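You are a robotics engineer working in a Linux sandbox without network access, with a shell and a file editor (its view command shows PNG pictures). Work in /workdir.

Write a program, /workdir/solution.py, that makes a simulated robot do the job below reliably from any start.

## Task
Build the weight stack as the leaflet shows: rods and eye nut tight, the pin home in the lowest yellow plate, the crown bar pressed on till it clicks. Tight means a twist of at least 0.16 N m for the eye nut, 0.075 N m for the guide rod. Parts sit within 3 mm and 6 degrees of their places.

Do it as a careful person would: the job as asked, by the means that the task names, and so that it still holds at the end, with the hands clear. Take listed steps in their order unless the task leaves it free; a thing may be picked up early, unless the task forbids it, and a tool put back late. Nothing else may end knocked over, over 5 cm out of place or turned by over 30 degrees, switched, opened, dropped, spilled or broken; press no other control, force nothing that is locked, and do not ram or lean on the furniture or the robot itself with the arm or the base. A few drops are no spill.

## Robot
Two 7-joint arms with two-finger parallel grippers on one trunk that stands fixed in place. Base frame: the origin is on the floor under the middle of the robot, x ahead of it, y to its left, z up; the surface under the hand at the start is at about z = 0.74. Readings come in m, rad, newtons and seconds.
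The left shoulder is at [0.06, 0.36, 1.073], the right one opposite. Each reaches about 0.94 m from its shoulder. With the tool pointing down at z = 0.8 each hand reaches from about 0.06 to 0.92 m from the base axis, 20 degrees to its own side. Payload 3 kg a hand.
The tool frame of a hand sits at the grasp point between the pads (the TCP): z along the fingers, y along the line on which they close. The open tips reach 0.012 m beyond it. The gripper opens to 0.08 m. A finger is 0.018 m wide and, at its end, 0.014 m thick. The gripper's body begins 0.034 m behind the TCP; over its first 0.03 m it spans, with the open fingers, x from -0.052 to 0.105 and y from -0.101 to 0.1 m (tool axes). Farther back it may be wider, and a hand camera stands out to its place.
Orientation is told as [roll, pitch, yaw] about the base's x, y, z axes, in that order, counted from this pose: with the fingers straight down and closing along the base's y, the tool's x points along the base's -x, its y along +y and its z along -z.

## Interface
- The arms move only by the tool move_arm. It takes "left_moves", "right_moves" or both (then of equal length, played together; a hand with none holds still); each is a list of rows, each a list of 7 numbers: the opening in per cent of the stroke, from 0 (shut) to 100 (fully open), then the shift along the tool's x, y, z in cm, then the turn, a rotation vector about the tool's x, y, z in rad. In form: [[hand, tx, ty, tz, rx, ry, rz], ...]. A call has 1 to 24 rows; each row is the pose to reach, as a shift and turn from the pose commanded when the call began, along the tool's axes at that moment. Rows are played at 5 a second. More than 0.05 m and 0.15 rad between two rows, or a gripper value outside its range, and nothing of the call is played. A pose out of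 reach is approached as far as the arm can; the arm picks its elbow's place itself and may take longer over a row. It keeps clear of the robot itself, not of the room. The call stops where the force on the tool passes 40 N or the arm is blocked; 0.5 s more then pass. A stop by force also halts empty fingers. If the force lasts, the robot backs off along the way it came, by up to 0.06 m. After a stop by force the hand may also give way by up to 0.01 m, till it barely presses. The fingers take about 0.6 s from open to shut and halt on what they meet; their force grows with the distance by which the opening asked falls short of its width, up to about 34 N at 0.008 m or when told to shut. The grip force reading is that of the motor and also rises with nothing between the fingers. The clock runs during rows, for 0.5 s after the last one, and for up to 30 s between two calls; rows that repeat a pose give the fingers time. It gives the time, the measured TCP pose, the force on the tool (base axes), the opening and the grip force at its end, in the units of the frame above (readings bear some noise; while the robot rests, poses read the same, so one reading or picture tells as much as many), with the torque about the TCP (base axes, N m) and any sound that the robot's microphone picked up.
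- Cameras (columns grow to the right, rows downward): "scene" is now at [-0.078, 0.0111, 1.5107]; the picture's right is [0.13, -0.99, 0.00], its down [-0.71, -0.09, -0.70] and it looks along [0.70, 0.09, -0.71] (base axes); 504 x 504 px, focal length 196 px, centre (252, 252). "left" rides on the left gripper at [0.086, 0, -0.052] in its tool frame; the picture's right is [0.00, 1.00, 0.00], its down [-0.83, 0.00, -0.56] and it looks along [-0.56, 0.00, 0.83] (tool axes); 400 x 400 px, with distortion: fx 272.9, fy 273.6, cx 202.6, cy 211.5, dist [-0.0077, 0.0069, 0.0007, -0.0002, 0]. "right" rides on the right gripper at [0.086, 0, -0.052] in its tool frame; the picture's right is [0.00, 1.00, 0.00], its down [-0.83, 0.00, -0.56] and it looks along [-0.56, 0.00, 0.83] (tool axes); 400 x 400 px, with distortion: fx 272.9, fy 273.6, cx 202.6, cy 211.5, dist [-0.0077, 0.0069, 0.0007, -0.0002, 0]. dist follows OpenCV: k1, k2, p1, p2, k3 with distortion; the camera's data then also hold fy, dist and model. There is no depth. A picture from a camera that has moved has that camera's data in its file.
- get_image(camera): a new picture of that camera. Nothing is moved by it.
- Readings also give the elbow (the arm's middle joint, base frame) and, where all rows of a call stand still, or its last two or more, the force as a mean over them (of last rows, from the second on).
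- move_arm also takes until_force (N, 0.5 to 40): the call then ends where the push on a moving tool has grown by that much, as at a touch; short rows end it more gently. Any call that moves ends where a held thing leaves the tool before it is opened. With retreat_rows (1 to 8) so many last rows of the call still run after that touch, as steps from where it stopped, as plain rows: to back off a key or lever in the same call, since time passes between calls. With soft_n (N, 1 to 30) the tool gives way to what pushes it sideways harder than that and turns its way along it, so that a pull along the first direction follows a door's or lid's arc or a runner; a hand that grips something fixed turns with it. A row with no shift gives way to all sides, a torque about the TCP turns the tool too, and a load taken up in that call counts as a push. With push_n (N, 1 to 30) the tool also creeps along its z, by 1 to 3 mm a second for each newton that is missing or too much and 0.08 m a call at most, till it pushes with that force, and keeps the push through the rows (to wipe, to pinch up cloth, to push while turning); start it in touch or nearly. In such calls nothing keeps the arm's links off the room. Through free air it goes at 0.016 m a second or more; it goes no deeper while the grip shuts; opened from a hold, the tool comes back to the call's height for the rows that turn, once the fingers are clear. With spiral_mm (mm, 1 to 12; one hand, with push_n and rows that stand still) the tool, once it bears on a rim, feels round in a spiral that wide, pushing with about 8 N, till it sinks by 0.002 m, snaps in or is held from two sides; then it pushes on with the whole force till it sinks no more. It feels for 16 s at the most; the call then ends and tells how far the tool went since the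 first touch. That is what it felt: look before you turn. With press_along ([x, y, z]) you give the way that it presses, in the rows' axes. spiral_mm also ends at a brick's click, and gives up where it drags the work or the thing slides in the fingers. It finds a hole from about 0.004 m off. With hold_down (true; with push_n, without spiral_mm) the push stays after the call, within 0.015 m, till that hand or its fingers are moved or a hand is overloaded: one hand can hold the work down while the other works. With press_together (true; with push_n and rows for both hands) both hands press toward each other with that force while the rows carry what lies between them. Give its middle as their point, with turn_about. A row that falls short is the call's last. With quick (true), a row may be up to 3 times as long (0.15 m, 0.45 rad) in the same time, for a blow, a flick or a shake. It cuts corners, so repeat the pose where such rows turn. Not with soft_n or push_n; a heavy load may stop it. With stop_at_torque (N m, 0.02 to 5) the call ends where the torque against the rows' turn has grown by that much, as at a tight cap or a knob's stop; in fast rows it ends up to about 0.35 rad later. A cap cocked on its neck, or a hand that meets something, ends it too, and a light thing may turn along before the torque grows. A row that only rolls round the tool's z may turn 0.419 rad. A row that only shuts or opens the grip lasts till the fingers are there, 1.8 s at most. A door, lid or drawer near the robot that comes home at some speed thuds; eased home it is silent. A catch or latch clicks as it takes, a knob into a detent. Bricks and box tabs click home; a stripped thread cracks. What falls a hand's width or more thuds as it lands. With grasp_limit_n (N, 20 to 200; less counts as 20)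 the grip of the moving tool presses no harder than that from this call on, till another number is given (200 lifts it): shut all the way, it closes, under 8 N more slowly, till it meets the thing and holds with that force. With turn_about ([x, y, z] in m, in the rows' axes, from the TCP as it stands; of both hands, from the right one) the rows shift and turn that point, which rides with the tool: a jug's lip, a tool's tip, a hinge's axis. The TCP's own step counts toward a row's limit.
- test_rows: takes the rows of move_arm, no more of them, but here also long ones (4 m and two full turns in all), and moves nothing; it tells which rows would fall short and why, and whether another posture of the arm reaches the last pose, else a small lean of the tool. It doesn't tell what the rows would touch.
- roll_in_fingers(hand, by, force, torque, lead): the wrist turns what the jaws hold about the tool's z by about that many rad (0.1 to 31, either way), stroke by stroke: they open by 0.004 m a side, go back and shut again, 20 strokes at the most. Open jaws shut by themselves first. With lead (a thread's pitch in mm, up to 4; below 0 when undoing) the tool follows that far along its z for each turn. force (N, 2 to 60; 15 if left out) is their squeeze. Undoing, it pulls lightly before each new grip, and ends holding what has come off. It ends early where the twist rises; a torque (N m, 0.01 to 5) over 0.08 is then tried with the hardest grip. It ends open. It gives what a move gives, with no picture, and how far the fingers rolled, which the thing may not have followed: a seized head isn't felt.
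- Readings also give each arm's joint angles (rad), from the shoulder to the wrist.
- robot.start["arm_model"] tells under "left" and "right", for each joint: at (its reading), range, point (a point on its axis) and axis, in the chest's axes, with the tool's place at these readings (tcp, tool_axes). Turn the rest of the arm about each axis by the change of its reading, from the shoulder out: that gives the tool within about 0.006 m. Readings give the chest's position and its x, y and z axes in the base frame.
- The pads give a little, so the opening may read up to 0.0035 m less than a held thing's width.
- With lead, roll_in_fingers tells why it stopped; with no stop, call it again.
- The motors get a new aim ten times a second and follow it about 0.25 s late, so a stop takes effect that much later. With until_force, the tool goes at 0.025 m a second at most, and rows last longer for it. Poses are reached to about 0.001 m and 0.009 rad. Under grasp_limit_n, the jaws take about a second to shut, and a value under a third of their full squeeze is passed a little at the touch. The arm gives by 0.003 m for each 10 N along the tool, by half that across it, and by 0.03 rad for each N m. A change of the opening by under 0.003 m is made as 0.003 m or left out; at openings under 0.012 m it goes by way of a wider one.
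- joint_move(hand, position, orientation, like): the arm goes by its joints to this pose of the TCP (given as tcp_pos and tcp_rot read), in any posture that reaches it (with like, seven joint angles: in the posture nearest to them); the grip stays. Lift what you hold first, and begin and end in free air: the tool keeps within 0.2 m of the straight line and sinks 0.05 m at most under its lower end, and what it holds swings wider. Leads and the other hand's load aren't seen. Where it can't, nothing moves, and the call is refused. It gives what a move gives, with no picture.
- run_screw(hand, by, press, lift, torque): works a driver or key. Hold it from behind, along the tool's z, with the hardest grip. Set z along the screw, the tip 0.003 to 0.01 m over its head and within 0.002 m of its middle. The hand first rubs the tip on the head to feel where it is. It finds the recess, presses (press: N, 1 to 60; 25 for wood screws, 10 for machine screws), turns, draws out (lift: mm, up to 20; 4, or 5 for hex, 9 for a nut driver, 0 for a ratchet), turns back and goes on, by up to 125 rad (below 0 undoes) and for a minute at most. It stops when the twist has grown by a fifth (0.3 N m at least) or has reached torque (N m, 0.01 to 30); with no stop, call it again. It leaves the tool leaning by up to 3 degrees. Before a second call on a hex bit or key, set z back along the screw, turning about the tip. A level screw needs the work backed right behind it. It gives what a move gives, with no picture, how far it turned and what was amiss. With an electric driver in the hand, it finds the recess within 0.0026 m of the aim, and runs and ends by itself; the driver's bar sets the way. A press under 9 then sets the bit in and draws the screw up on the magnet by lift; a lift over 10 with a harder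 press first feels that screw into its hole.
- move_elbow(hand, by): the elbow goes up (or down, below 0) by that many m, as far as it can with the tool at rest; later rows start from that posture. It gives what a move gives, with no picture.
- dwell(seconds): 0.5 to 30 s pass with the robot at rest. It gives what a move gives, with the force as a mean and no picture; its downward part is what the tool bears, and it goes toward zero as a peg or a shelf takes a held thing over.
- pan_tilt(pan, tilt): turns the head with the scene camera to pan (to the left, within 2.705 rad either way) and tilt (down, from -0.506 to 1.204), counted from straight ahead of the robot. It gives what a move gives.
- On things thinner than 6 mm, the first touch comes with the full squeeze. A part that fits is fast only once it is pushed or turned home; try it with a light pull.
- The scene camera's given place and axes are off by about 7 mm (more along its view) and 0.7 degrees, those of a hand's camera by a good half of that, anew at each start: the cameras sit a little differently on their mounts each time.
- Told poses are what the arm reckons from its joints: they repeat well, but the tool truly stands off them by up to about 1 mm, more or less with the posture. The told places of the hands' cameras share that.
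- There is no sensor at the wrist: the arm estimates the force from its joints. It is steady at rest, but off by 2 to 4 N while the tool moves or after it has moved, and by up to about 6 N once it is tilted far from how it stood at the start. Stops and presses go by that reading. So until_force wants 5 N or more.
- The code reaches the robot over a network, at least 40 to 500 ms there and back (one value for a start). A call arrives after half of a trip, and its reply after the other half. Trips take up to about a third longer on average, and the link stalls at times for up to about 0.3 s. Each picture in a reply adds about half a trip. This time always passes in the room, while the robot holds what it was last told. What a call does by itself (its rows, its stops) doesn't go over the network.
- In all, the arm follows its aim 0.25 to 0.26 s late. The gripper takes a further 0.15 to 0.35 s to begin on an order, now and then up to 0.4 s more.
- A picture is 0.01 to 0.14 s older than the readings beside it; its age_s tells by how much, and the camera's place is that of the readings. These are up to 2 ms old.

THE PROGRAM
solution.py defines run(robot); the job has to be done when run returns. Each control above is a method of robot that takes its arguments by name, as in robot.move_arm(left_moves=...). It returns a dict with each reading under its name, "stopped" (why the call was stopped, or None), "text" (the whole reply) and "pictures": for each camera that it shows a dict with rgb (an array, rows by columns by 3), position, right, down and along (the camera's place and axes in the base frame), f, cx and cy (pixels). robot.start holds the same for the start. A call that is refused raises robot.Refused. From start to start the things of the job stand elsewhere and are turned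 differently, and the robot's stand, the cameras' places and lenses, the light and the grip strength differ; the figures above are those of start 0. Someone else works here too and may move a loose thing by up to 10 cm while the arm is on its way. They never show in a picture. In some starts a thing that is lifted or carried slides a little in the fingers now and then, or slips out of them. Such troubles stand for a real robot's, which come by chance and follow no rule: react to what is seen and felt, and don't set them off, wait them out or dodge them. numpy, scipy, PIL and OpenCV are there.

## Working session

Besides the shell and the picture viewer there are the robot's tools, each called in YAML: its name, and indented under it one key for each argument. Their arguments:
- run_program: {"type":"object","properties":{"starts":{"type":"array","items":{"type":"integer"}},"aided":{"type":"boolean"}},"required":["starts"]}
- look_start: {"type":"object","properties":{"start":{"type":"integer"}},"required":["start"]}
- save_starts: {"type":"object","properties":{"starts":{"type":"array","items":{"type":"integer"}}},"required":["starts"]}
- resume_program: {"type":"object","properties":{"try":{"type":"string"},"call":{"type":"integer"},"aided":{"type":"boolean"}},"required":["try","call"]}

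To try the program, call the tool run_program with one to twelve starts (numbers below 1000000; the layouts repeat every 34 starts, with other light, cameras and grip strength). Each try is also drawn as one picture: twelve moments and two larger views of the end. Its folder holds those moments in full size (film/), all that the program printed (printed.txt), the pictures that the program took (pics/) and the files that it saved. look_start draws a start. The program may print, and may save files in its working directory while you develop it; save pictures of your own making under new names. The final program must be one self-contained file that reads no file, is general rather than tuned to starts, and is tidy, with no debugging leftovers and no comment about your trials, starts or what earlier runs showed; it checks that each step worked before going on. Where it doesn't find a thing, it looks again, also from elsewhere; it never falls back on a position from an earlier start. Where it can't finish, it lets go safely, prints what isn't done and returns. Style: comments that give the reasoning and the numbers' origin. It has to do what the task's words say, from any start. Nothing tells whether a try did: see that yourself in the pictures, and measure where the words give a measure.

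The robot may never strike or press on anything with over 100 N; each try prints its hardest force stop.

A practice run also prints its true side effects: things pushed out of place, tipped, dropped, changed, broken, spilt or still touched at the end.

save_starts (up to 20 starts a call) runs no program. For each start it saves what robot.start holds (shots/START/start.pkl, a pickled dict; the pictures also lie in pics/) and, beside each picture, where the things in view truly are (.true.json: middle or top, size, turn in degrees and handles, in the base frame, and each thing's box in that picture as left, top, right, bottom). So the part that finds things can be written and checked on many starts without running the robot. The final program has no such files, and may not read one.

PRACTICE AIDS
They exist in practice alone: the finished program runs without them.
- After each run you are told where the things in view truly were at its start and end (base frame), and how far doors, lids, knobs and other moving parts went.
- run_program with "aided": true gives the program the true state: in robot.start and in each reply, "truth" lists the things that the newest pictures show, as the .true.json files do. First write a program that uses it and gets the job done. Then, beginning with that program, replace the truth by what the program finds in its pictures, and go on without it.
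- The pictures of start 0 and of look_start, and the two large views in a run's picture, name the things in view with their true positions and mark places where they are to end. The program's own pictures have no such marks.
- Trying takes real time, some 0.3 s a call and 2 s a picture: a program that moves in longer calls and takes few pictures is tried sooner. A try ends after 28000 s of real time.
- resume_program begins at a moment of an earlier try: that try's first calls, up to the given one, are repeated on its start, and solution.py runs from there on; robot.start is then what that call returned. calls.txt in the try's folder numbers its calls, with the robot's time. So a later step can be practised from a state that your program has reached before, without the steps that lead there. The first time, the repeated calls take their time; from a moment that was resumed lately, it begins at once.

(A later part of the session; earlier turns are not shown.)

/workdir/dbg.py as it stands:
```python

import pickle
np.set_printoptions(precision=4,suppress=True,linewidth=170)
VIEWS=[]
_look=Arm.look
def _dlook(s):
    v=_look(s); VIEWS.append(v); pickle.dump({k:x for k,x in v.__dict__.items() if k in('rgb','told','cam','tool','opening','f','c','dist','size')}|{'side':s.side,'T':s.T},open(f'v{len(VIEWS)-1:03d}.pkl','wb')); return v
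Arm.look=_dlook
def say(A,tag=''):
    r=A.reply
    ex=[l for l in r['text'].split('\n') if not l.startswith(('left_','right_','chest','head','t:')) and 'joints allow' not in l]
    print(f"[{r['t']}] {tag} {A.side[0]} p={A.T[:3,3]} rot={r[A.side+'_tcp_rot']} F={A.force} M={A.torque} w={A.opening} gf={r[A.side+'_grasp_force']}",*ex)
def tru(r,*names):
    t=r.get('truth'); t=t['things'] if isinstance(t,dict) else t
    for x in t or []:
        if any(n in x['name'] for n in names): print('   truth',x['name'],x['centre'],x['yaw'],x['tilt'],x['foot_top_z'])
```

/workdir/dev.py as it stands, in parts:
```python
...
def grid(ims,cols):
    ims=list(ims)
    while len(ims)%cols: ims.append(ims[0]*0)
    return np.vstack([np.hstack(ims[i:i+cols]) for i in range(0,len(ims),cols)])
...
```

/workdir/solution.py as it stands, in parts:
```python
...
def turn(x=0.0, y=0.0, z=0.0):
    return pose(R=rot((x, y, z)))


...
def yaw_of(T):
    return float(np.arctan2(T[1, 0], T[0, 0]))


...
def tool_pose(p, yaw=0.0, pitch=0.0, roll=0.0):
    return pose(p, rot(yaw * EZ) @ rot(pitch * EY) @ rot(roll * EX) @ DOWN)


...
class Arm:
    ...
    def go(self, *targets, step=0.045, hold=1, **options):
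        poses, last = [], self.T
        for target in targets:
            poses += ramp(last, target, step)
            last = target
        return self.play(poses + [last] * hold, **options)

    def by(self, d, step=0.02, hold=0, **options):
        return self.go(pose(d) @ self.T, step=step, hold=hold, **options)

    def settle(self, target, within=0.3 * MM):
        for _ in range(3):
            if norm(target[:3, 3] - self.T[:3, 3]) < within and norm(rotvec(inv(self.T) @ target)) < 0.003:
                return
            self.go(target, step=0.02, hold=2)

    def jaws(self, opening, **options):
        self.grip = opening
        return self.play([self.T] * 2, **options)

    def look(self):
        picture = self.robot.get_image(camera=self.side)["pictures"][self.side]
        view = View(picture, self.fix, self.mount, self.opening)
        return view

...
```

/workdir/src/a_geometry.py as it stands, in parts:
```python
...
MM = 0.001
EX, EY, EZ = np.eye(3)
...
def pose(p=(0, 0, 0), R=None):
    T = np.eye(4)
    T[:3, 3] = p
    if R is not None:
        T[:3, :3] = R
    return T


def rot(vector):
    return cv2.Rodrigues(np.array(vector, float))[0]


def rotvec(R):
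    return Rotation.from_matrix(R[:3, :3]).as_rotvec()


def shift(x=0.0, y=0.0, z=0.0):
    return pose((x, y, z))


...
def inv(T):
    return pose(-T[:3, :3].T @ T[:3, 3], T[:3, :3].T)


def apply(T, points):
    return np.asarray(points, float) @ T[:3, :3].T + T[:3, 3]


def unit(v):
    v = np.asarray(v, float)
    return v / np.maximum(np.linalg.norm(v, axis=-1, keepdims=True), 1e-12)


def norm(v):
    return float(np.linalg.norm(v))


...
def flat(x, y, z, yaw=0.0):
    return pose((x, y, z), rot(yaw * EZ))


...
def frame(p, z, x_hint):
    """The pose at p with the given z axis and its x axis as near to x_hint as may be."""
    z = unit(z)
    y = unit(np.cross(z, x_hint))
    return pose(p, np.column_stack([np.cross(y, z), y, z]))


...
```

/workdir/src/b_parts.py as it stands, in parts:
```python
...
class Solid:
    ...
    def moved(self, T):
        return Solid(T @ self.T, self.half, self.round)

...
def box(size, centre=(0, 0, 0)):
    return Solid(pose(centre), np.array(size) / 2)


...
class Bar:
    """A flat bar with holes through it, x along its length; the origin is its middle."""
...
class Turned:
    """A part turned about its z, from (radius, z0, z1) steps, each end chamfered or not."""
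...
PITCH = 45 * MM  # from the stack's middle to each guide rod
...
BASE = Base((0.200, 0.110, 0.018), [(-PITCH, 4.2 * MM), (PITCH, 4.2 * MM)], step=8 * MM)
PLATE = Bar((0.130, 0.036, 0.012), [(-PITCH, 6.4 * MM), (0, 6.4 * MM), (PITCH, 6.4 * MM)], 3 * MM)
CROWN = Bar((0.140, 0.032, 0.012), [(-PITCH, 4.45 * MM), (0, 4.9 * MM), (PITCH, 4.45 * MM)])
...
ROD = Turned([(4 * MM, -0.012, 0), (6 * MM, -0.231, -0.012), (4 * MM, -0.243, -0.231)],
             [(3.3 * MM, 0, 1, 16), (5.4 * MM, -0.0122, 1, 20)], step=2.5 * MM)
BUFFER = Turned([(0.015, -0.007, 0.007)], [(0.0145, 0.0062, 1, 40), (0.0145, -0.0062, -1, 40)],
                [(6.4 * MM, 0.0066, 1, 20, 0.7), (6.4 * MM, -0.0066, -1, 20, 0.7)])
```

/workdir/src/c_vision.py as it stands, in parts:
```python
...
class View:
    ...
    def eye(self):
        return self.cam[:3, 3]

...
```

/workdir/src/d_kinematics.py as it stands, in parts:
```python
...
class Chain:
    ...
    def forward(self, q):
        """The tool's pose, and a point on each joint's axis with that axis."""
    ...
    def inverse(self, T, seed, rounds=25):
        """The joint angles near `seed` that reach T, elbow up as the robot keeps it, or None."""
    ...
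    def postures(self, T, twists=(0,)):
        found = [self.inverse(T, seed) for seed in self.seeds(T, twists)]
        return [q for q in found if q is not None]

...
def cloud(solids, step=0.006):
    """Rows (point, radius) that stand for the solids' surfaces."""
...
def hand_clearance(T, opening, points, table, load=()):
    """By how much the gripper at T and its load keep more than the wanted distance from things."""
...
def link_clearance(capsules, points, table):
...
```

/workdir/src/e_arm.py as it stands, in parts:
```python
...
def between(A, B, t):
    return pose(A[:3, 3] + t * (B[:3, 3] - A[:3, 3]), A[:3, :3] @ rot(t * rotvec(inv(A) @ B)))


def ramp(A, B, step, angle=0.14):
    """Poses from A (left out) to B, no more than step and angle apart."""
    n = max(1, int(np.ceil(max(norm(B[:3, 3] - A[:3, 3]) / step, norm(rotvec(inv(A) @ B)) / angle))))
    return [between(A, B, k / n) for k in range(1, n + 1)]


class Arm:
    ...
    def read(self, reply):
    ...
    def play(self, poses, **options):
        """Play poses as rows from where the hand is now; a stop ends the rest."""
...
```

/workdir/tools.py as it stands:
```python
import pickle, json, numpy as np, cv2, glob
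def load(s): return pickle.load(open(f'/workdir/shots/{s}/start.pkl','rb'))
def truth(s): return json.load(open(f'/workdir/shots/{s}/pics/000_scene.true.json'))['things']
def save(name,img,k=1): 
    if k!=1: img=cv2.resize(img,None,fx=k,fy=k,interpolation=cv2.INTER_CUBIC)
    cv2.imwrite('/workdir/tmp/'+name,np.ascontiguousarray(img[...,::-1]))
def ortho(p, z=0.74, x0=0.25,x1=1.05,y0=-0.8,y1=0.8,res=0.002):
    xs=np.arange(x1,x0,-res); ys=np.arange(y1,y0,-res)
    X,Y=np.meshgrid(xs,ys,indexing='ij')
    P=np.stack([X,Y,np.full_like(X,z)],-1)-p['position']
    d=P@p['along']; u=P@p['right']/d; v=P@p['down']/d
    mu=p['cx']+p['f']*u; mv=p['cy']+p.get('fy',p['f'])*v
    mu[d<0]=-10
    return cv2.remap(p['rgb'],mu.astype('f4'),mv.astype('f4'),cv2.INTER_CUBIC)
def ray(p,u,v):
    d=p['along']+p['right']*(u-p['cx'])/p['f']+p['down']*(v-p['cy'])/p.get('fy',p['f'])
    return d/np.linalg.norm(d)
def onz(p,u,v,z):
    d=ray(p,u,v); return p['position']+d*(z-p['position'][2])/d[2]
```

```bash
cd /workdir; cat exp1.py exp2.py; ls runs runs/007_start0 | head -60; cat runs/007_start0/calls.txt | tail -30; cat geo2.py
```

```text
def run(robot):
    L,R=Arm(robot,'left'),Arm(robot,'right')
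    fx=pickle.load(open('/workdir/fix0.pkl','rb')); L.fix=fx['left']; R.fix=fx['right']
    R.go(tool_pose((0.4,-0.35,1.05)))
    for y0,y1 in((0.445,0.065),(0.505,0.155)):
        L.jaws(0.04)
        L.go(tool_pose((L.T[0,3],L.T[1,3],1.08)),tool_pose((0.745,y0,1.04),-np.pi/2)); say(L,'above')
        G=tool_pose((0.745,y0,0.971),-np.pi/2)
        L.go(G); L.settle(G); say(L,'at')
        L.jaws(0); say(L,'shut'); L.look()
        L.by((0,0,0.09),hold=4); say(L,'lift')
        H=tool_pose((0.61,y1,0.758+0.219+0.012))
        L.go(pose((0,0,0.06))@H); L.go(H,hold=3); L.settle(H); say(L,'over')
        L.look()
        R.go(tool_pose((0.55,y1-0.16,0.85),np.pi/2,-0.4),hold=3); R.look(); R.go(tool_pose((0.4,-0.35,1.05)))
        L.by((0,0,-0.03),step=0.002,until_force=5); say(L,'touch'); L.look()
        L.play([L.T]*5,push_n=8,spiral_mm=4); say(L,'spiral'); L.look()
        for k in range(4):
            r=L.read(robot.roll_in_fingers(hand='left',by=31,force=25,torque=0.12,lead=1.25)); say(L,'roll')
            L.look(); 
            if 'tight' in r['text'] or 'twist' in r['text']: break
        L.jaws(0.04); L.by((0,0,0.08)); 
        tru(robot.get_image(camera='left'),'rod','base')
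    L.go(tool_pose((0.45,0.11,1.0),0,-0.3),hold=3); tru(robot.get_image(camera='left'),'rod','base'); L.look()
def run(robot):
    L,R=Arm(robot,'left'),Arm(robot,'right')
    fx=pickle.load(open('/workdir/fix0.pkl','rb')); L.fix=fx['left']; R.fix=fx['right']
    for (x,y),y1 in(((.786,.181),0.155),((.794,.346),0.065)):
        L.grip=0.05
        L.go(tool_pose((L.T[0,3],L.T[1,3],1.08)),tool_pose((x,y,1.08)),tool_pose((x,y,0.85)))
        G=tool_pose((x,y,0.7535)); L.go(G); L.settle(G); say(L,'at')
        L.jaws(0); say(L,'shut'); L.look()
        L.go(tool_pose((x,y,1.04)),tool_pose((.61,y1,1.04)),tool_pose((.61,y1,1.01)),hold=3); L.settle(tool_pose((.61,y1,1.01))); say(L,'over'); L.look()
        L.by((0,0,-0.045),step=0.004,until_force=6); say(L,'down'); L.look()
        L.jaws(0.05); say(L,'open'); L.look(); L.by((0,0,0.07)); say(L,'up')
        tru(robot.get_image(camera='left'),'buffer','rod')
    for (x,y,a) in((.573,.593,106),(.497,.41,20)):
        a=np.radians(a); L.grip=0.06
        L.go(tool_pose((L.T[0,3],L.T[1,3],1.08)),tool_pose((x,y,1.08),wrap(a,np.pi)))
        G=tool_pose((x,y,0.7535),wrap(a,np.pi)); L.go(G,hold=3); L.settle(G); say(L,'at')
        L.jaws(0); say(L,'shut'); L.look()
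        L.by((0,0,0.05),hold=4); say(L,'lift')
        O=tool_pose((.61,.11,1.01),-np.pi/2)
        L.go(pose((0,0,.25))@L.T,pose((0,0,.03))@O,O,hold=3); L.settle(O); say(L,'over'); L.look()
        L.by((0,0,-0.045),step=0.004,until_force=6); say(L,'down'); L.look()
        L.jaws(0.06); say(L,'open'); L.look(); L.by((0,0,0.07)); say(L,'up')
        tru(robot.get_image(camera='left'),'buffer','rod','plate')
    L.go(tool_pose((0.5,0.11,1.06)),tool_pose((0.53,0.11,.9),0,-0.3),hold=3); tru(robot.get_image(camera='left'),'rod','base','buffer'); L.look()
runs:
002_start1
004_start0
005_start0
006_start0
007_start0
008_start0

runs/007_start0:
calls.txt
film
film.png
pics
printed.txt
solution.py
v000.pkl
v001.pkl
v002.pkl
v003.pkl
v004.pkl
v005.pkl
v006.pkl
v007.pkl
v008.pkl
v009.pkl
v010.pkl
v011.pkl
v012.pkl
v013.pkl
v014.pkl
v015.pkl
v016.pkl
38 216.7 s move_arm
39 217.8 s move_arm
40 219.4 s move_arm
41 219.5 s get_image
42 222.0 s move_arm
43 225.2 s move_arm
44 226.7 s move_arm
45 227.9 s move_arm
46 229.1 s move_arm
47 230.3 s move_arm
48 230.4 s get_image
49 234.0 s move_arm
50 234.1 s get_image
51 237.4 s move_arm
52 239.9 s move_arm
53 240.0 s get_image
54 257.3 s move_arm
55 257.4 s get_image
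56 321.7 s roll_in_fingers
57 321.8 s get_image
58 382.4 s roll_in_fingers
59 382.5 s get_image
60 406.9 s roll_in_fingers
61 407.0 s get_image
62 408.5 s move_arm
63 409.9 s move_arm
64 409.9 s get_image
65 414.2 s move_arm
66 414.3 s get_image
67 414.4 s get_image
exec(open('dev.py').read())
log=pickle.load(open('runs/006_start0/log.pkl','rb'))
MOUNT=pose((0.0864,0,-0.0521),rot((-0.4676,-0.4676,1.5196)))
TB=flat(.61,.11,.749,-np.pi/2)
known=[(BASE,TB),(PLATE,flat(.602,-.044,.746,np.radians(2))),(PLATE,flat(.696,.326,.746,np.radians(58))),(CROWN,flat(.749,.068,.746,np.radians(-70))),(PLATE,flat(.566,-.106,.746,np.radians(-3)))]
res={}
for arm in('left','right'):
  E=[e for e in log if e['arm']==arm][:18 if arm=='left' else 11]
  for mode in ('cam','tool'):
    views=[View(e['pic'],None,MOUNT,0.08) for e in E]
    if mode=='tool':
        for v,e in zip(views,E):
            v.tool=pose(e['st'][arm+'_tcp_pos'],Rotation.from_euler('xyz',e['st'][arm+'_tcp_rot']).as_matrix()@DOWN); v.told=v.cam=v.tool@MOUNT
    # per view base pose
    Ts=[]
    for v in views[:11]:
        T=search(BASE,TB,v,{0:span(.012,.0015),1:span(.012,.0015)})[0]
        f=fit(BASE,T,[v],[.01,.01,.01,.02,.02,.02]); Ts.append(f.T)
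    def mis(x):
        return np.concatenate([((inv(nudge(TB,[x[6],x[7],x[8],0,0,x[9]]))@nudge(v.told,x[:6])@inv(v.told)@T)-np.eye(4))[:3].__mul__([.1,.1,.1,1]).ravel()*1000 for v,T in zip(views,Ts)])
    x,_=solve(mis,np.ones(11*12),np.zeros(10),[.01]*10,1.,8)
    x=np.r_[x[:6],np.zeros(4*len(known))]; 
    def obj(x,i): return nudge(known[i][1],[x[6+4*i],x[7+4*i],x[8],0,0,x[9+4*i]])
    for reach in (6,4,3,2,1.5,1.5):
        for v in views: v.cam=nudge(v.told,x[:6])
        ms=[(i,Match(known[i][0],obj(x,i),v,reach,[s.moved(T) for j,(p,T) in enumerate(known) if j!=i for s in p.solids])) for v in views for i in range(len(known))]
        ms=[(i,m) for i,m in ms if m.count>10]
        f=lambda x:np.concatenate([m.misfit(obj(x,i),nudge(m.view.told,x[:6])) for i,m in ms])
        w=np.concatenate([m.weight for i,m in ms])
        x,cov=solve(f,w,x,[.01]*len(x),reach/3)
    r=f(x); print(arm,mode,x*1000,'med',np.median(np.abs(r[w>.5])))
    for v in views: v.cam=nudge(v.told,x[:6])
    print(np.array([(lambda f:[*((inv(obj(x,0))@f.T)[:3,3]*1000),f.share])(fit(BASE,obj(x,0),[v],[.01,.01,0,0,0,.02])) for v in views[:11]]).T.round(2))
    if mode=='cam':
        res[arm]=nudge(np.eye(4),x[:6])
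        if arm=='left': save('a.png',grid([draw(views[k],[(p,obj(x,i)) for i,(p,_) in enumerate(known)],k=2) for k in (2,8,12,16)],2))
pickle.dump(res,open('fix0.pkl','wb'))
```

View /workdir/start0/pics/000_scene.png

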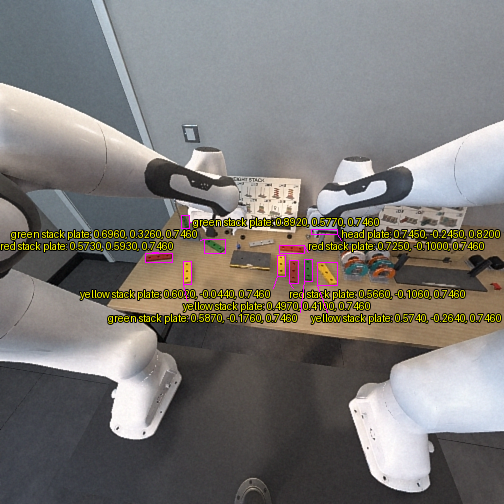

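```bash
cd /workdir; cat > tmp/s1.py <<'E'
exec(open('dev.py').read())
log=pickle.load(open('runs/006_start0/log.pkl','rb'))
print(len(log))
ims=[]
for i,e in enumerate(log):
    im=cv2.resize(np.ascontiguousarray(e['pic']['rgb'][::-1,::-1]),(200,200),interpolation=cv2.INTER_AREA); cv2.putText(im,f"{i}{e['arm'][0]}",(3,16),0,.6,(255,0,0),2); ims.append(im)
save('a.png',grid(ims,8))
E
python3 tmp/s1.py; python3 -c "
from tools import *
import json
seen={}
for c in('scene','left','right'):
  for t in json.load(open(f'shots/0/pics/000_{c}.true.json'))['things']:
    seen[(t['name'],tuple(t['centre']))]=t
for k,t in seen.items(): print({a:b for a,b in t.items() if a not in('box',)})
" | cut -c1-220
```

```text
46
{'name': 'red stack plate', 'centre': [0.884, 0.419, 0.746], 'size': [0.13, 0.036, 0.012], 'yaw': 112.0, 'tilt': 0, 'foot_top_z': [0.74, 0.752]}
{'name': 'red stack plate', 'centre': [0.566, -0.106, 0.746], 'size': [0.13, 0.036, 0.012], 'yaw': -3.0, 'tilt': 0, 'foot_top_z': [0.74, 0.752]}
{'name': 'red stack plate', 'centre': [0.573, 0.593, 0.746], 'size': [0.13, 0.036, 0.012], 'yaw': 106.0, 'tilt': 0, 'foot_top_z': [0.74, 0.752]}
{'name': 'red stack plate', 'centre': [0.725, -0.1, 0.746], 'size': [0.13, 0.036, 0.012], 'yaw': -91.0, 'tilt': 0, 'foot_top_z': [0.74, 0.752]}
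{'name': 'yellow stack plate', 'centre': [0.602, -0.044, 0.746], 'size': [0.13, 0.036, 0.012], 'yaw': 2.0, 'tilt': 0, 'foot_top_z': [0.74, 0.752]}
{'name': 'yellow stack plate', 'centre': [0.497, 0.41, 0.746], 'size': [0.13, 0.036, 0.012], 'yaw': -160.0, 'tilt': 0, 'foot_top_z': [0.74, 0.752]}
{'name': 'yellow stack plate', 'centre': [0.574, -0.264, 0.746], 'size': [0.13, 0.036, 0.012], 'yaw': -159.0, 'tilt': 0, 'foot_top_z': [0.74, 0.752]}
{'name': 'green stack plate', 'centre': [0.892, 0.577, 0.746], 'size': [0.13, 0.036, 0.012], 'yaw': 33.0, 'tilt': 0, 'foot_top_z': [0.74, 0.752]}
{'name': 'green stack plate', 'centre': [0.587, -0.176, 0.746], 'size': [0.13, 0.036, 0.012], 'yaw': -3.0, 'tilt': 0, 'foot_top_z': [0.74, 0.752]}
{'name': 'green stack plate', 'centre': [0.696, 0.326, 0.746], 'size': [0.13, 0.036, 0.012], 'yaw': 58.0, 'tilt': 0, 'foot_top_z': [0.74, 0.752]}
{'name': 'head plate', 'centre': [0.745, -0.245, 0.82], 'size': [0.13, 0.036, 0.15], 'yaw': -90.0, 'tilt': 0, 'foot_top_z': [0.745, 0.895]}
{'name': 'selector pin', 'centre': [0.72, 0.197, 0.751], 'size': [0.021, 0.021, 0.062], 'yaw': -70.0, 'tilt': 91, 'foot_top_z': [0.738, 0.763]}
{'name': 'rubber buffer', 'centre': [0.82, 0.283, 0.747], 'size': [0.03, 0.03, 0.014], 'yaw': 45.0, 'tilt': 0, 'foot_top_z': [0.74, 0.754]}
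{'name': 'rubber buffer', 'centre': [0.786, 0.181, 0.747], 'size': [0.03, 0.03, 0.014], 'yaw': -82.0, 'tilt': 0, 'foot_top_z': [0.74, 0.754]}
{'name': 'rubber buffer', 'centre': [0.794, 0.346, 0.747], 'size': [0.03, 0.03, 0.014], 'yaw': -66.0, 'tilt': 0, 'foot_top_z': [0.74, 0.754]}
{'name': 'rubber buffer', 'centre': [0.825, -0.088, 0.747], 'size': [0.03, 0.03, 0.014], 'yaw': -178.0, 'tilt': 0, 'foot_top_z': [0.74, 0.754]}
```

View /workdir/tmp/a.png

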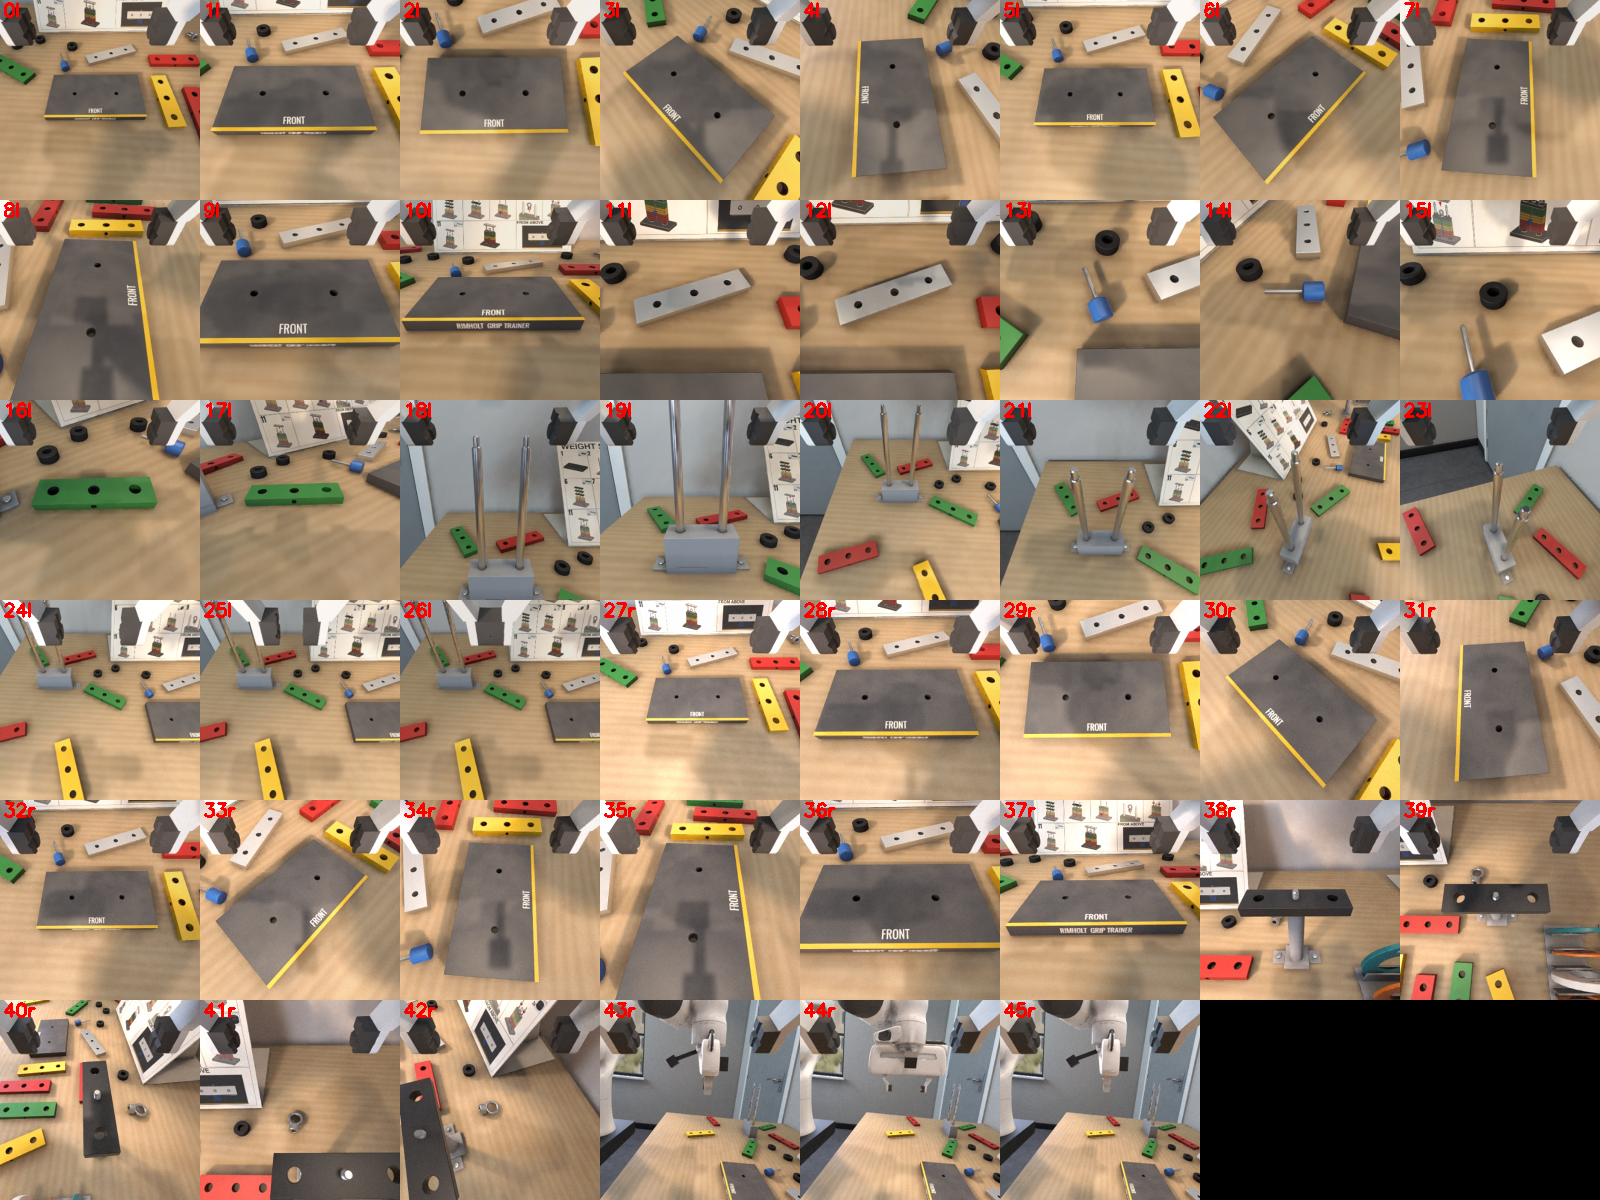

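```bash
cd /workdir
cat >> src/b_parts.py <<'E'


class Group:
    """Several of the shapes above, each at its place in one part's frame."""

    def __init__(self, *members):
        self.members = members
        self.solids = [s.moved(T) for shape, T in members for s in shape.solids]

    def edges(self, eye):
        out = []
        for shape, T in self.members:
            e = shape.edges(apply(inv(T), eye))
            out.append(np.hstack([apply(T, e[:, :3]), e[:, 3:6] @ T[:3, :3].T, e[:, 6:]]))
        return np.vstack(out)


# The head plate's origin is the middle of its plate.
HEAD = Group((Bar((0.130, 0.036, 0.014), [(-PITCH, 6.4 * MM), (PITCH, 6.4 * MM)]), np.eye(4)),
             (Turned([(4 * MM, 0.007, 0.019)], [(3.3 * MM, 0.019, 1, 12)]), np.eye(4)),
             (Turned([(6 * MM, -0.131, -0.007)], []), np.eye(4)))
STAND = Group((Turned([(0.011, 0.004, 0.10)], []), np.eye(4)), (Bar((0.07, 0.04, 0.006), []), shift(z=0.003)))
HOLDER = Group((Bar((0.100, 0.040, 0.060), []), shift(z=0.03)), (Bar((0.135, 0.02, 0.006), []), shift(z=0.003)))
# The pin's origin is the middle of its knob, z toward the tip.
PIN = Turned([(0.0105, -0.011, 0.011), (2.4 * MM, 0.011, 0.051)], [(0.0105, 0.011, 1, 24), (0.0105, -0.011, -1, 24)])
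NUT = Turned([(0.010, 0, 0.015), (0.016, 0.015, 0.046)], [])
E
cat > src/f_motion.py <<'E'
# ----------------------------------------------------------------------------------------------
# What is where, and ways through it
# ----------------------------------------------------------------------------------------------
TABLE = 0.74


class Thing:
    def __init__(self, kind, part, T):
        self.kind, self.part, self.T = kind, part, T
        self.skin = cloud(part.solids)

    @property
    def p(self):
        return self.T[:3, 3]

    def solids(self):
        return [s.moved(self.T) for s in self.part.solids]

    def points(self):
        return np.column_stack([apply(self.T, self.skin[:, :3]), self.skin[:, 3]])


class Space:
    """The obstacles as one arm meets them, with its present opening and load."""

    def __init__(self, arm, things, opening=None, load=()):
        self.chain = arm.chain
        self.points = np.vstack([np.zeros((0, 4))] + [t.points() for t in things])
        self.opening = arm.opening if opening is None else opening
        self.load = load

    def hand(self, T):
        return hand_clearance(T, self.opening, self.points, TABLE, self.load)

    def clearance(self, q):
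        capsules, T = self.chain.capsules(q)
        return min(self.hand(T), link_clearance(capsules, self.points, TABLE))

    def straight(self, q, target, least=0.0):
        """The posture at the end of a straight move to target, if the arm gets there clear."""
        for T in ramp(self.chain.forward(q)[0], target, 0.02):
            q = self.chain.inverse(T, q)
            if q is None or self.clearance(q) < least:
                return None
        return q

    def sweep(self, a, b):
        """Poses on the way from posture a to b with all joints turning evenly, if it is clear."""
        A, B = self.chain.forward(a)[0], self.chain.forward(b)[0]
        n = int(max(norm(A[:3, 3] - B[:3, 3]) / 0.015, np.abs(a - b).max() / 0.1)) + 1
        order = sorted(range(1, n + 1), key=lambda k: -(k & -k))  # coarse first, to fail early
        if any(self.clearance(a + (b - a) * k / n) < 0 for k in order):
            return None
        return [self.chain.forward(a + (b - a) * k / n)[0] for k in range(1, n + 1)]

    def raised(self, q, z):
        """The posture lifted to the height z, drawn in where the arm's length asks for it."""
        T = self.chain.forward(q)[0]
        if T[2, 3] >= z:
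            return q
        inward = unit((self.chain.points[1] - T[:3, 3]) * (1, 1, 0))
        for drawn in (0, 0.03, 0.07, 0.12):
            up = self.chain.inverse(pose((z - T[2, 3]) * EZ + drawn * inward) @ T, q)
            if up is not None:
                return up
        return None

    def route(self, a, b):
        """Poses from posture a to b: direct, else over the things in between."""
        for z in (0, 0.86, 0.94, 1.05, 1.13, 1.26):
            stops = [a, self.raised(a, z), self.raised(b, z), b]
            if any(q is None for q in stops):
                continue
            legs = []
            for k in (1, 0, 2):
                legs.append([] if stops[k] is stops[k + 1] else self.sweep(stops[k], stops[k + 1]))
                if legs[-1] is None:
                    break
            else:
                return legs[1] + legs[0] + legs[2]
        return None


def thinned(start, poses, step=0.045, angle=0.135):
    """As few of the poses as keep each row within the robot's limits."""
    out = [start]
    for T, ahead in zip(poses, poses[1:] + [None]):
        if ahead is None or norm(ahead[:3, 3] - out[-1][:3, 3]) > step or norm(rotvec(inv(out[-1]) @ ahead)) > angle:
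            out += ramp(out[-1], T, step + 0.002, angle + 0.005)
    return out[1:]
E
cat > w0.py <<'E'
# hand-coded world of start 0 (experiments only)
import pickle
START0=pickle.load(open('/workdir/shots/0/start.pkl','rb'))
class Blk:
    def __init__(s,*so): s.solids=list(so)
def world0():
    d=np.radians; W={}
    W['base']=Thing('base',BASE,flat(.61,.11,.749,-np.pi/2))
    for i,y in enumerate((.065,.155)): W[f'rod{i}']=Thing('rod',ROD,flat(.61,y,.990))
    W['holder']=Thing('holder',HOLDER,flat(.745,.475,.74,np.pi/2))
    W['stand']=Thing('stand',STAND,flat(.745,-.245,.74,np.pi/2))
    W['head']=Thing('head',HEAD,flat(.745,-.245,.876,np.pi/2))
    W['leaflet']=Thing('leaflet',Blk(box((0.01,.43,.30))),pose((.955,.089,.87),rot((0,.55,0))))
    W['racks']=Thing('racks',Blk(box((.3,.3,.105))),flat(.62,-.5,.7925))
    W['crown']=Thing('crown',CROWN,flat(.749,.068,.746,d(-70)))
    W['pin']=Thing('pin',PIN,frame((.7132,.2158,.7505),(np.cos(d(20)),np.sin(d(20)),0),EZ)); W['pin'].T[:3,3]=np.array([.72,.197,.7505])-0.02*W['pin'].T[:3,2]
    W['nut']=Thing('nut',Blk(box((.04,.04,.021))),flat(.84,-.196,.7505))
    for i,(x,y) in enumerate(((.82,.283),(.786,.181),(.794,.346),(.825,-.088))): W[f'buf{i}']=Thing('buffer',BUFFER,flat(x,y,.747))
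    for k,L in dict(red=((.566,-.106,-3),(.573,.593,106),(.725,-.1,-91),(.884,.419,112)),yellow=((.602,-.044,2),(.497,.41,-160),(.574,-.264,-159)),green=((.892,.577,33),(.587,-.176,-3),(.696,.326,58))).items():
        for i,(x,y,a) in enumerate(L): W[f'{k}{i}']=Thing(k,PLATE,flat(x,y,.746,d(a)))
    return W
def arms(robot):
    L,R=Arm(robot,'left'),Arm(robot,'right')
    fx=pickle.load(open('/workdir/fix0.pkl','rb'))
    for A in(L,R): A.fix=fx[A.side]; A.chain=Chain(START0,A.side); A.load=[]
    return L,R
def others(W,*ex): return [t for k,t in W.items() if k not in ex]
def travel(A,W,T,ex=(),q=None,twists=(0,),hold=2):
    S=Space(A,others(W,*ex),max(A.grip,A.opening),A.load)
    for qq in ([q] if q is not None else A.chain.postures(T,twists)):
        r=S.route(A.q,qq)
        if r is not None:
            A.play(thinned(A.T,r+[T])+[T]*hold)
            if A.reply['stopped'] or 'out of reach' in A.reply['text']: say(A,'TRAVEL PROBLEM')
            return True
    print('no route',A.side,T[:3,3],S.clearance(A.q)); raise SystemExit
E
cat > tmp/s2.py <<'E'
exec(open('dev.py').read()); exec(open('w0.py').read())
W=world0()
class FA: pass
for side in('left','right'):
    A=FA(); A.chain=Chain(START0,side); A.opening=0.05; s=A.chain.sign
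    print(side,A.chain.low,A.chain.high)
    for tilt in(10,15,20):
      for z in(.97,.80,.785):
        t=np.radians(tilt); zz=np.array([0,-s*np.cos(t),-np.sin(t)])
        T=frame((.61,.11+s*.057,z),zz,EZ)
        S=Space(A,others(W,'rod0','rod1','base'))
        t0=time.time(); Q=A.chain.postures(T,(0,1,-1,2,-2))
        print(tilt,z,[(q.round(2),round(S.clearance(q),3)) for q in Q[:1]],len(Q),round(S.hand(T),3),round(time.time()-t0,2))
E
python3 tmp/s2.py
```

```text
left [-2.8623 -1.7279 -2.8623  0.1047 -2.8623 -0.576  -3.6477] [2.8623 1.7279 2.8623 3.0369 2.8623 3.1241 2.0769]
10 0.97 [(array([-0.13,  0.41,  0.14,  2.09,  1.43,  1.39,  0.66]), 0.181)] 3 0.181 0.02
10 0.8 [(array([-0.06,  0.8 ,  0.07,  1.93,  1.47,  1.37,  0.42]), 0.012)] 3 0.011 0.02
10 0.785 [(array([-0.05,  0.84,  0.07,  1.9 ,  1.47,  1.37,  0.41]), -0.003)] 3 -0.004 0.02
15 0.97 [(array([-0.11,  0.37,  0.15,  2.1 ,  1.39,  1.31,  0.7 ]), 0.186)] 3 0.186 0.02
15 0.8 [(array([-0.04,  0.76,  0.07,  1.95,  1.45,  1.28,  0.45]), 0.016)] 3 0.016 0.02
15 0.785 [(array([-0.04,  0.8 ,  0.07,  1.93,  1.45,  1.28,  0.43]), 0.001)] 3 0.001 0.02
20 0.97 [(array([-0.1 ,  0.34,  0.15,  2.11,  1.34,  1.24,  0.74]), 0.191)] 3 0.191 0.02
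20 0.8 [(array([-0.02,  0.72,  0.07,  1.97,  1.43,  1.2 ,  0.48]), 0.021)] 3 0.021 0.02
20 0.785 [(array([-0.01,  0.76,  0.07,  1.95,  1.43,  1.2 ,  0.46]), 0.006)] 3 0.006 0.02
right [-2.8623 -1.7279 -2.8623  0.1047 -2.8623 -0.576  -3.6477] [2.8623 1.7279 2.8623 3.0369 2.8623 3.1241 2.0769]
10 0.97 [(array([0.29, 0.52, 0.15, 1.92, 1.74, 1.11, 0.7 ]), 0.182)] 3 0.181 0.02
10 0.8 [(array([0.36, 0.89, 0.06, 1.75, 1.82, 1.19, 0.48]), 0.004)] 3 0.004 0.03
10 0.785 [(array([0.37, 0.93, 0.05, 1.72, 1.83, 1.19, 0.47]), -0.011)] 3 -0.011 0.03
15 0.97 [(array([0.31, 0.49, 0.15, 1.91, 1.67, 1.03, 0.75]), 0.186)] 3 0.186 0.02
15 0.8 [(array([0.38, 0.86, 0.06, 1.76, 1.79, 1.1 , 0.52]), 0.01)] 3 0.01 0.02
15 0.785 [(array([0.38, 0.89, 0.06, 1.74, 1.79, 1.1 , 0.51]), -0.005)] 3 -0.005 0.03
20 0.97 [(array([0.32, 0.47, 0.15, 1.91, 1.6 , 0.96, 0.82]), 0.191)] 3 0.191 0.02
20 0.8 [(array([0.4 , 0.83, 0.06, 1.77, 1.74, 1.01, 0.57]), 0.015)] 3 0.015 0.02
20 0.785 [(array([0.4 , 0.87, 0.06, 1.74, 1.75, 1.01, 0.55]), 0.001)] 3 0.001 0.02
```

```bash
cd /workdir; cat > mkexp.sh <<'E'
#!/bin/bash
cd /workdir; cat src/*.py dbg.py "$@" > solution.py; python3 -m py_compile solution.py
E
cat > h0.py <<'E'
def pick(A,W,name,opening,grip,z=0.7535,yaws=None):
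    t=W[name]; S=Space(A,others(W,name),opening); best=None
    for yaw in (yaws if yaws is not None else [yaw_of(t.T),yaw_of(t.T)+np.pi]):
      for pitch in (0,-.2,-.35,.2,.35):
        G=tool_pose((*t.p[:2],z),yaw,pitch)
        for q in A.chain.postures(G):
            c=min(S.clearance(q),0.01)-0.01*abs(pitch)-0.001*abs(q[6]+.3)
            if best is None or c>best[0]: best=(c,G,q,yaw,pitch)
    if best is None or best[0]<-0.008: print('no grasp',name,A.side,best and best[0]); return False
    c,G,q,yaw,pitch=best; print('pick',name,A.side,round(c,4),round(yaw,2),pitch)
    A.grip=opening; P=shift(z=.04)@G
    travel(A,W,P,q=A.chain.inverse(P,q)); A.go(G,step=.02,hold=2); A.settle(G)
    A.jaws(grip); A.held=inv(A.T)@t.T; W.pop(name); A.thing=t
    A.by((0,0,.04),hold=2); A.load=[s.moved(A.held) for s in t.part.solids]; say(A,'lifted')
    if A.opening<0.01: print('LOST',name); W[name]=t; A.load=[]; return pick(A,W,name,opening,grip,z,yaws)
    return True
def park(A,W): travel(A,W,tool_pose((.38,A.sign*.42,1.08)))
def over(A,W,target):
    "tool pose that brings the held thing to target, camera toward own side"
    c=[target@turn(z=a)@inv(A.held) for a in (0,np.pi)]
    return max(c,key=lambda T:T[1,0]*A.sign)
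E
cat > exp3.py <<'E'
def run(robot):
    L,R=arms(robot); W=world0()
    park(R,W)
    for A,name,y in((L,'buf2',.155),(R,'buf3',.065)):
        if not pick(A,W,name,.045,.0285,yaws=np.arange(12)*np.pi/6): return
        A.look()
        O=flat(.61,y,1.003,A.sign*np.pi/2); h=A.held.copy()
        O=O@turn(z=-yaw_of(tool_pose((0,0,0),np.pi)@h))@inv(h)
        travel(A,W,shift(z=.02)@O); A.go(O); A.settle(O); A.look()
        A.by((0,0,-.04),step=.004,until_force=6); say(A,'down'); A.look()
        A.jaws(.04); say(A,'open'); A.load=[]; A.by((0,0,.07)); park(A,W)
    for A,B,name,level in((L,R,'red1',0),(R,L,'red0',1)):
        s=B.sign; t=np.radians(15); zz=np.array([0,-s*np.cos(t),-np.sin(t)])
        H=frame((.61,.11+s*.058,.963),zz,EZ)
        B.grip=.05; travel(B,W,shift(y=s*.09)@H); say(B,'standby')
        pick(A,W,name,.055,0)
        O=over(A,W,flat(.61,.11,1.003,np.pi/2)); travel(A,W,shift(z=.02)@O); A.go(O); A.settle(O); A.look(); B.look()
        A.by((0,0,-.044),step=.004,until_force=6); say(A,'down'); B.look()
        B.go(H,step=.015); say(B,'in'); B.look(); A.look()
        B.jaws(0); say(B,'shut'); say(A)
        A.jaws(.05); A.load=[]; A.by((0,0,.08)); say(A,'left'); B.read(robot.dwell(seconds=.5)); say(B); B.look()
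        B.by((0,0,.792+level*.012-.963),step=.02,hold=2); say(B,'lowered'); B.look()
        B.jaws(.05); say(B,'open'); B.by((0,s*.05,.02)); B.look(); tru(robot.get_image(camera=B.side),'red','buffer')
        park(A,W); park(B,W)
E
./mkexp.sh w0.py h0.py exp3.py
```

```text
(no output)
```

resume_program:
  try: "007_start0"
  call: 67
  aided: true

```text
start 0: the program ran to its end; ended at 603 s after 110 calls; force stops 1, the hardest at 40 N; side effects: none; picture: runs/009_start0/film.png
truly, at the start (base frame, m): red stack plate middle [0.884, 0.419, 0.746], turned 112.0 degrees; red stack plate middle [0.566, -0.106, 0.746], turned -3.0 degrees; red stack plate middle [0.573, 0.593, 0.746], turned 106.0 degrees; red stack plate middle [0.725, -0.1, 0.746], turned -91.0 degrees; yellow stack plate middle [0.602, -0.044, 0.746], turned 2.0 degrees; yellow stack plate middle [0.497, 0.41, 0.746], turned -160.0 degrees; yellow stack plate middle [0.574, -0.264, 0.746], turned -159.0 degrees; green stack plate middle [0.892, 0.577, 0.746], turned 33.0 degrees; green stack plate middle [0.587, -0.176, 0.746], turned -3.0 degrees; green stack plate middle [0.696, 0.326, 0.746], turned 58.0 degrees; head plate middle [0.745, -0.245, 0.82], turned -90.0 degrees; selector pin middle [0.72, 0.197, 0.751], turned -70.0 degrees; rubber buffer middle [0.82, 0.283, 0.747], turned 45.0 degrees; rubber buffer middle [0.786, 0.181, 0.747], turned -82.0 degrees; rubber buffer middle [0.794, 0.346, 0.747], turned -66.0 degrees; rubber buffer middle [0.825, -0.088, 0.747], turned -178.0 degrees
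truly, at the end (base frame, m): red stack plate middle [0.884, 0.419, 0.746], turned 112.0 degrees; red stack plate middle [0.61, 0.111, 0.787], turned 90.0 degrees; red stack plate middle [0.61, 0.111, 0.775], turned 90.0 degrees; red stack plate middle [0.725, -0.1, 0.746], turned -91.0 degrees; yellow stack plate middle [0.602, -0.044, 0.746], turned 2.0 degrees; yellow stack plate middle [0.497, 0.41, 0.746], turned -160.0 degrees; yellow stack plate middle [0.574, -0.264, 0.746], turned -159.0 degrees; green stack plate middle [0.892, 0.577, 0.746], turned 33.0 degrees; green stack plate middle [0.587, -0.176, 0.746], turned -3.0 degrees; green stack plate middle [0.696, 0.326, 0.746], turned 58.0 degrees; head plate middle [0.745, -0.245, 0.82], turned -90.0 degrees; selector pin middle [0.72, 0.197, 0.751], turned -70.0 degrees; eye nut middle [0.84, -0.196, 0.748], turned 84.0 degrees; crown bar middle [0.749, 0.068, 0.746], turned -70.0 degrees; guide rod middle [0.61, 0.155, 0.869], turned 7.0 degrees; guide rod middle [0.609, 0.066, 0.869], turned -46.0 degrees
0.61, 0.111, 0.775] 90.0 5 [0.764, 0.787]
   truth red stack plate [0.725, -0.1, 0.746] -91.0 0 [0.74, 0.752]
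   truth rubber buffer [0.82, 0.283, 0.747] 45.0 0 [0.74, 0.754]
   truth rubber buffer [0.786, 0.181, 0.747] -82.0 0 [0.74, 0.754]
   truth rubber buffer [0.794, 0.346, 0.747] -65.0 0 [0.74, 0.754]
   truth rubber buffer [0.609, 0.066, 0.765] -55.0 0 [0.758, 0.772]
[552.7] standby l p=[0.6107 0.2596 0.9628] rot=[0.0, 1.304, 1.574] F=[ 0.86 -0.4   0.96] M=[-0.25  0.03 -0.1 ] w=0.0499 gf=0.0 stops so far: 1, the hardest at 40 N
pick red0 right -0.002 -0.05 0
[565.4] lifted r p=[ 0.5652 -0.1058  0.7927] rot=[0.002, 0.001, -0.054] F=[-0.83  0.25 -4.88] M=[ 0.15 -0.04 -0.2 ] w=0.0358 gf=34.5 stops so far: 1, the hardest at 40 N
[578.7] down r p=[0.6094 0.111  0.9661] rot=[-0.003, -0.005, 1.572] F=[ 0.  -0.2 -3.8] M=[0.19 0.   0.18] w=0.0358 gf=33.7 stops so far: 1, the hardest at 40 N
[581.1] in l p=[0.6095 0.1679 0.963 ] rot=[-0.004, 1.313, 1.568] F=[0.8 0.1 0.2] M=[-0.23 -0.21 -0.18] w=0.0499 gf=0.1 stops so far: 1, the hardest at 40 N
[583.2] shut l p=[0.6095 0.1682 0.9629] rot=[-0.007, 1.313, 1.566] F=[0.56 0.03 0.41] M=[-0.15 -0.2  -0.18] w=0.0358 gf=34.1 stops so far: 1, the hardest at 40 N
[578.7]  r p=[0.6094 0.111  0.9661] rot=[-0.003, -0.005, 1.572] F=[ 0.  -0.2 -3.8] M=[0.19 0.   0.18] w=0.0358 gf=33.7 stops so far: 1, the hardest at 40 N
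[586.0] left r p=[0.6097 0.1101 1.0463] rot=[-0.002, -0.005, 1.572] F=[ 0.   0.8 -1.7] M=[ 0.15  0.04 -0.06] w=0.0499 gf=0.1 stops so far: 1, the hardest at 40 N
[587.1]  l p=[0.6095 0.1681 0.9623] rot=[-0.005, 1.306, 1.568] F=[ 0.99 -0.44 -0.13] M=[-0.05 -0.12 -0.27] w=0.0358 gf=34.0 stops so far: 1, the hardest at 40 N
[589.8] lowered l p=[0.6096 0.168  0.8029] rot=[-0.007, 1.307, 1.565] F=[0.39 3.51 0.72] M=[ 0.01 -0.17 -0.01] w=0.0358 gf=34.2 stops so far: 1, the hardest at 40 N
[591.3] open l p=[0.6096 0.1672 0.8041] rot=[-0.007, 1.307, 1.565] F=[ 0.15  1.78 -0.76] M=[-0.19 -0.17  0.  ] w=0.0499 gf=0.1 stops so far: 1, the hardest at 40 N
   truth red stack plate [0.884, 0.419, 0.746] 112.0 0 [0.74, 0.752]
   truth red stack plate [0.61, 0.111, 0.787] 90.0 5 [0.775, 0.799]
   truth red stack plate [0.61, 0.111, 0.775] 90.0 5 [0.763, 0.786]
   truth red stack plate [0.725, -0.1, 0.746] -91.0 0 [0.74, 0.752]
   truth rubber buffer [0.82, 0.283, 0.747] 45.0 0 [0.74, 0.754]
   truth rubber buffer [0.786, 0.181, 0.747] -82.0 0 [0.74, 0.754]
   truth rubber buffer [0.794, 0.346, 0.747] -65.0 0 [0.74, 0.754]
```

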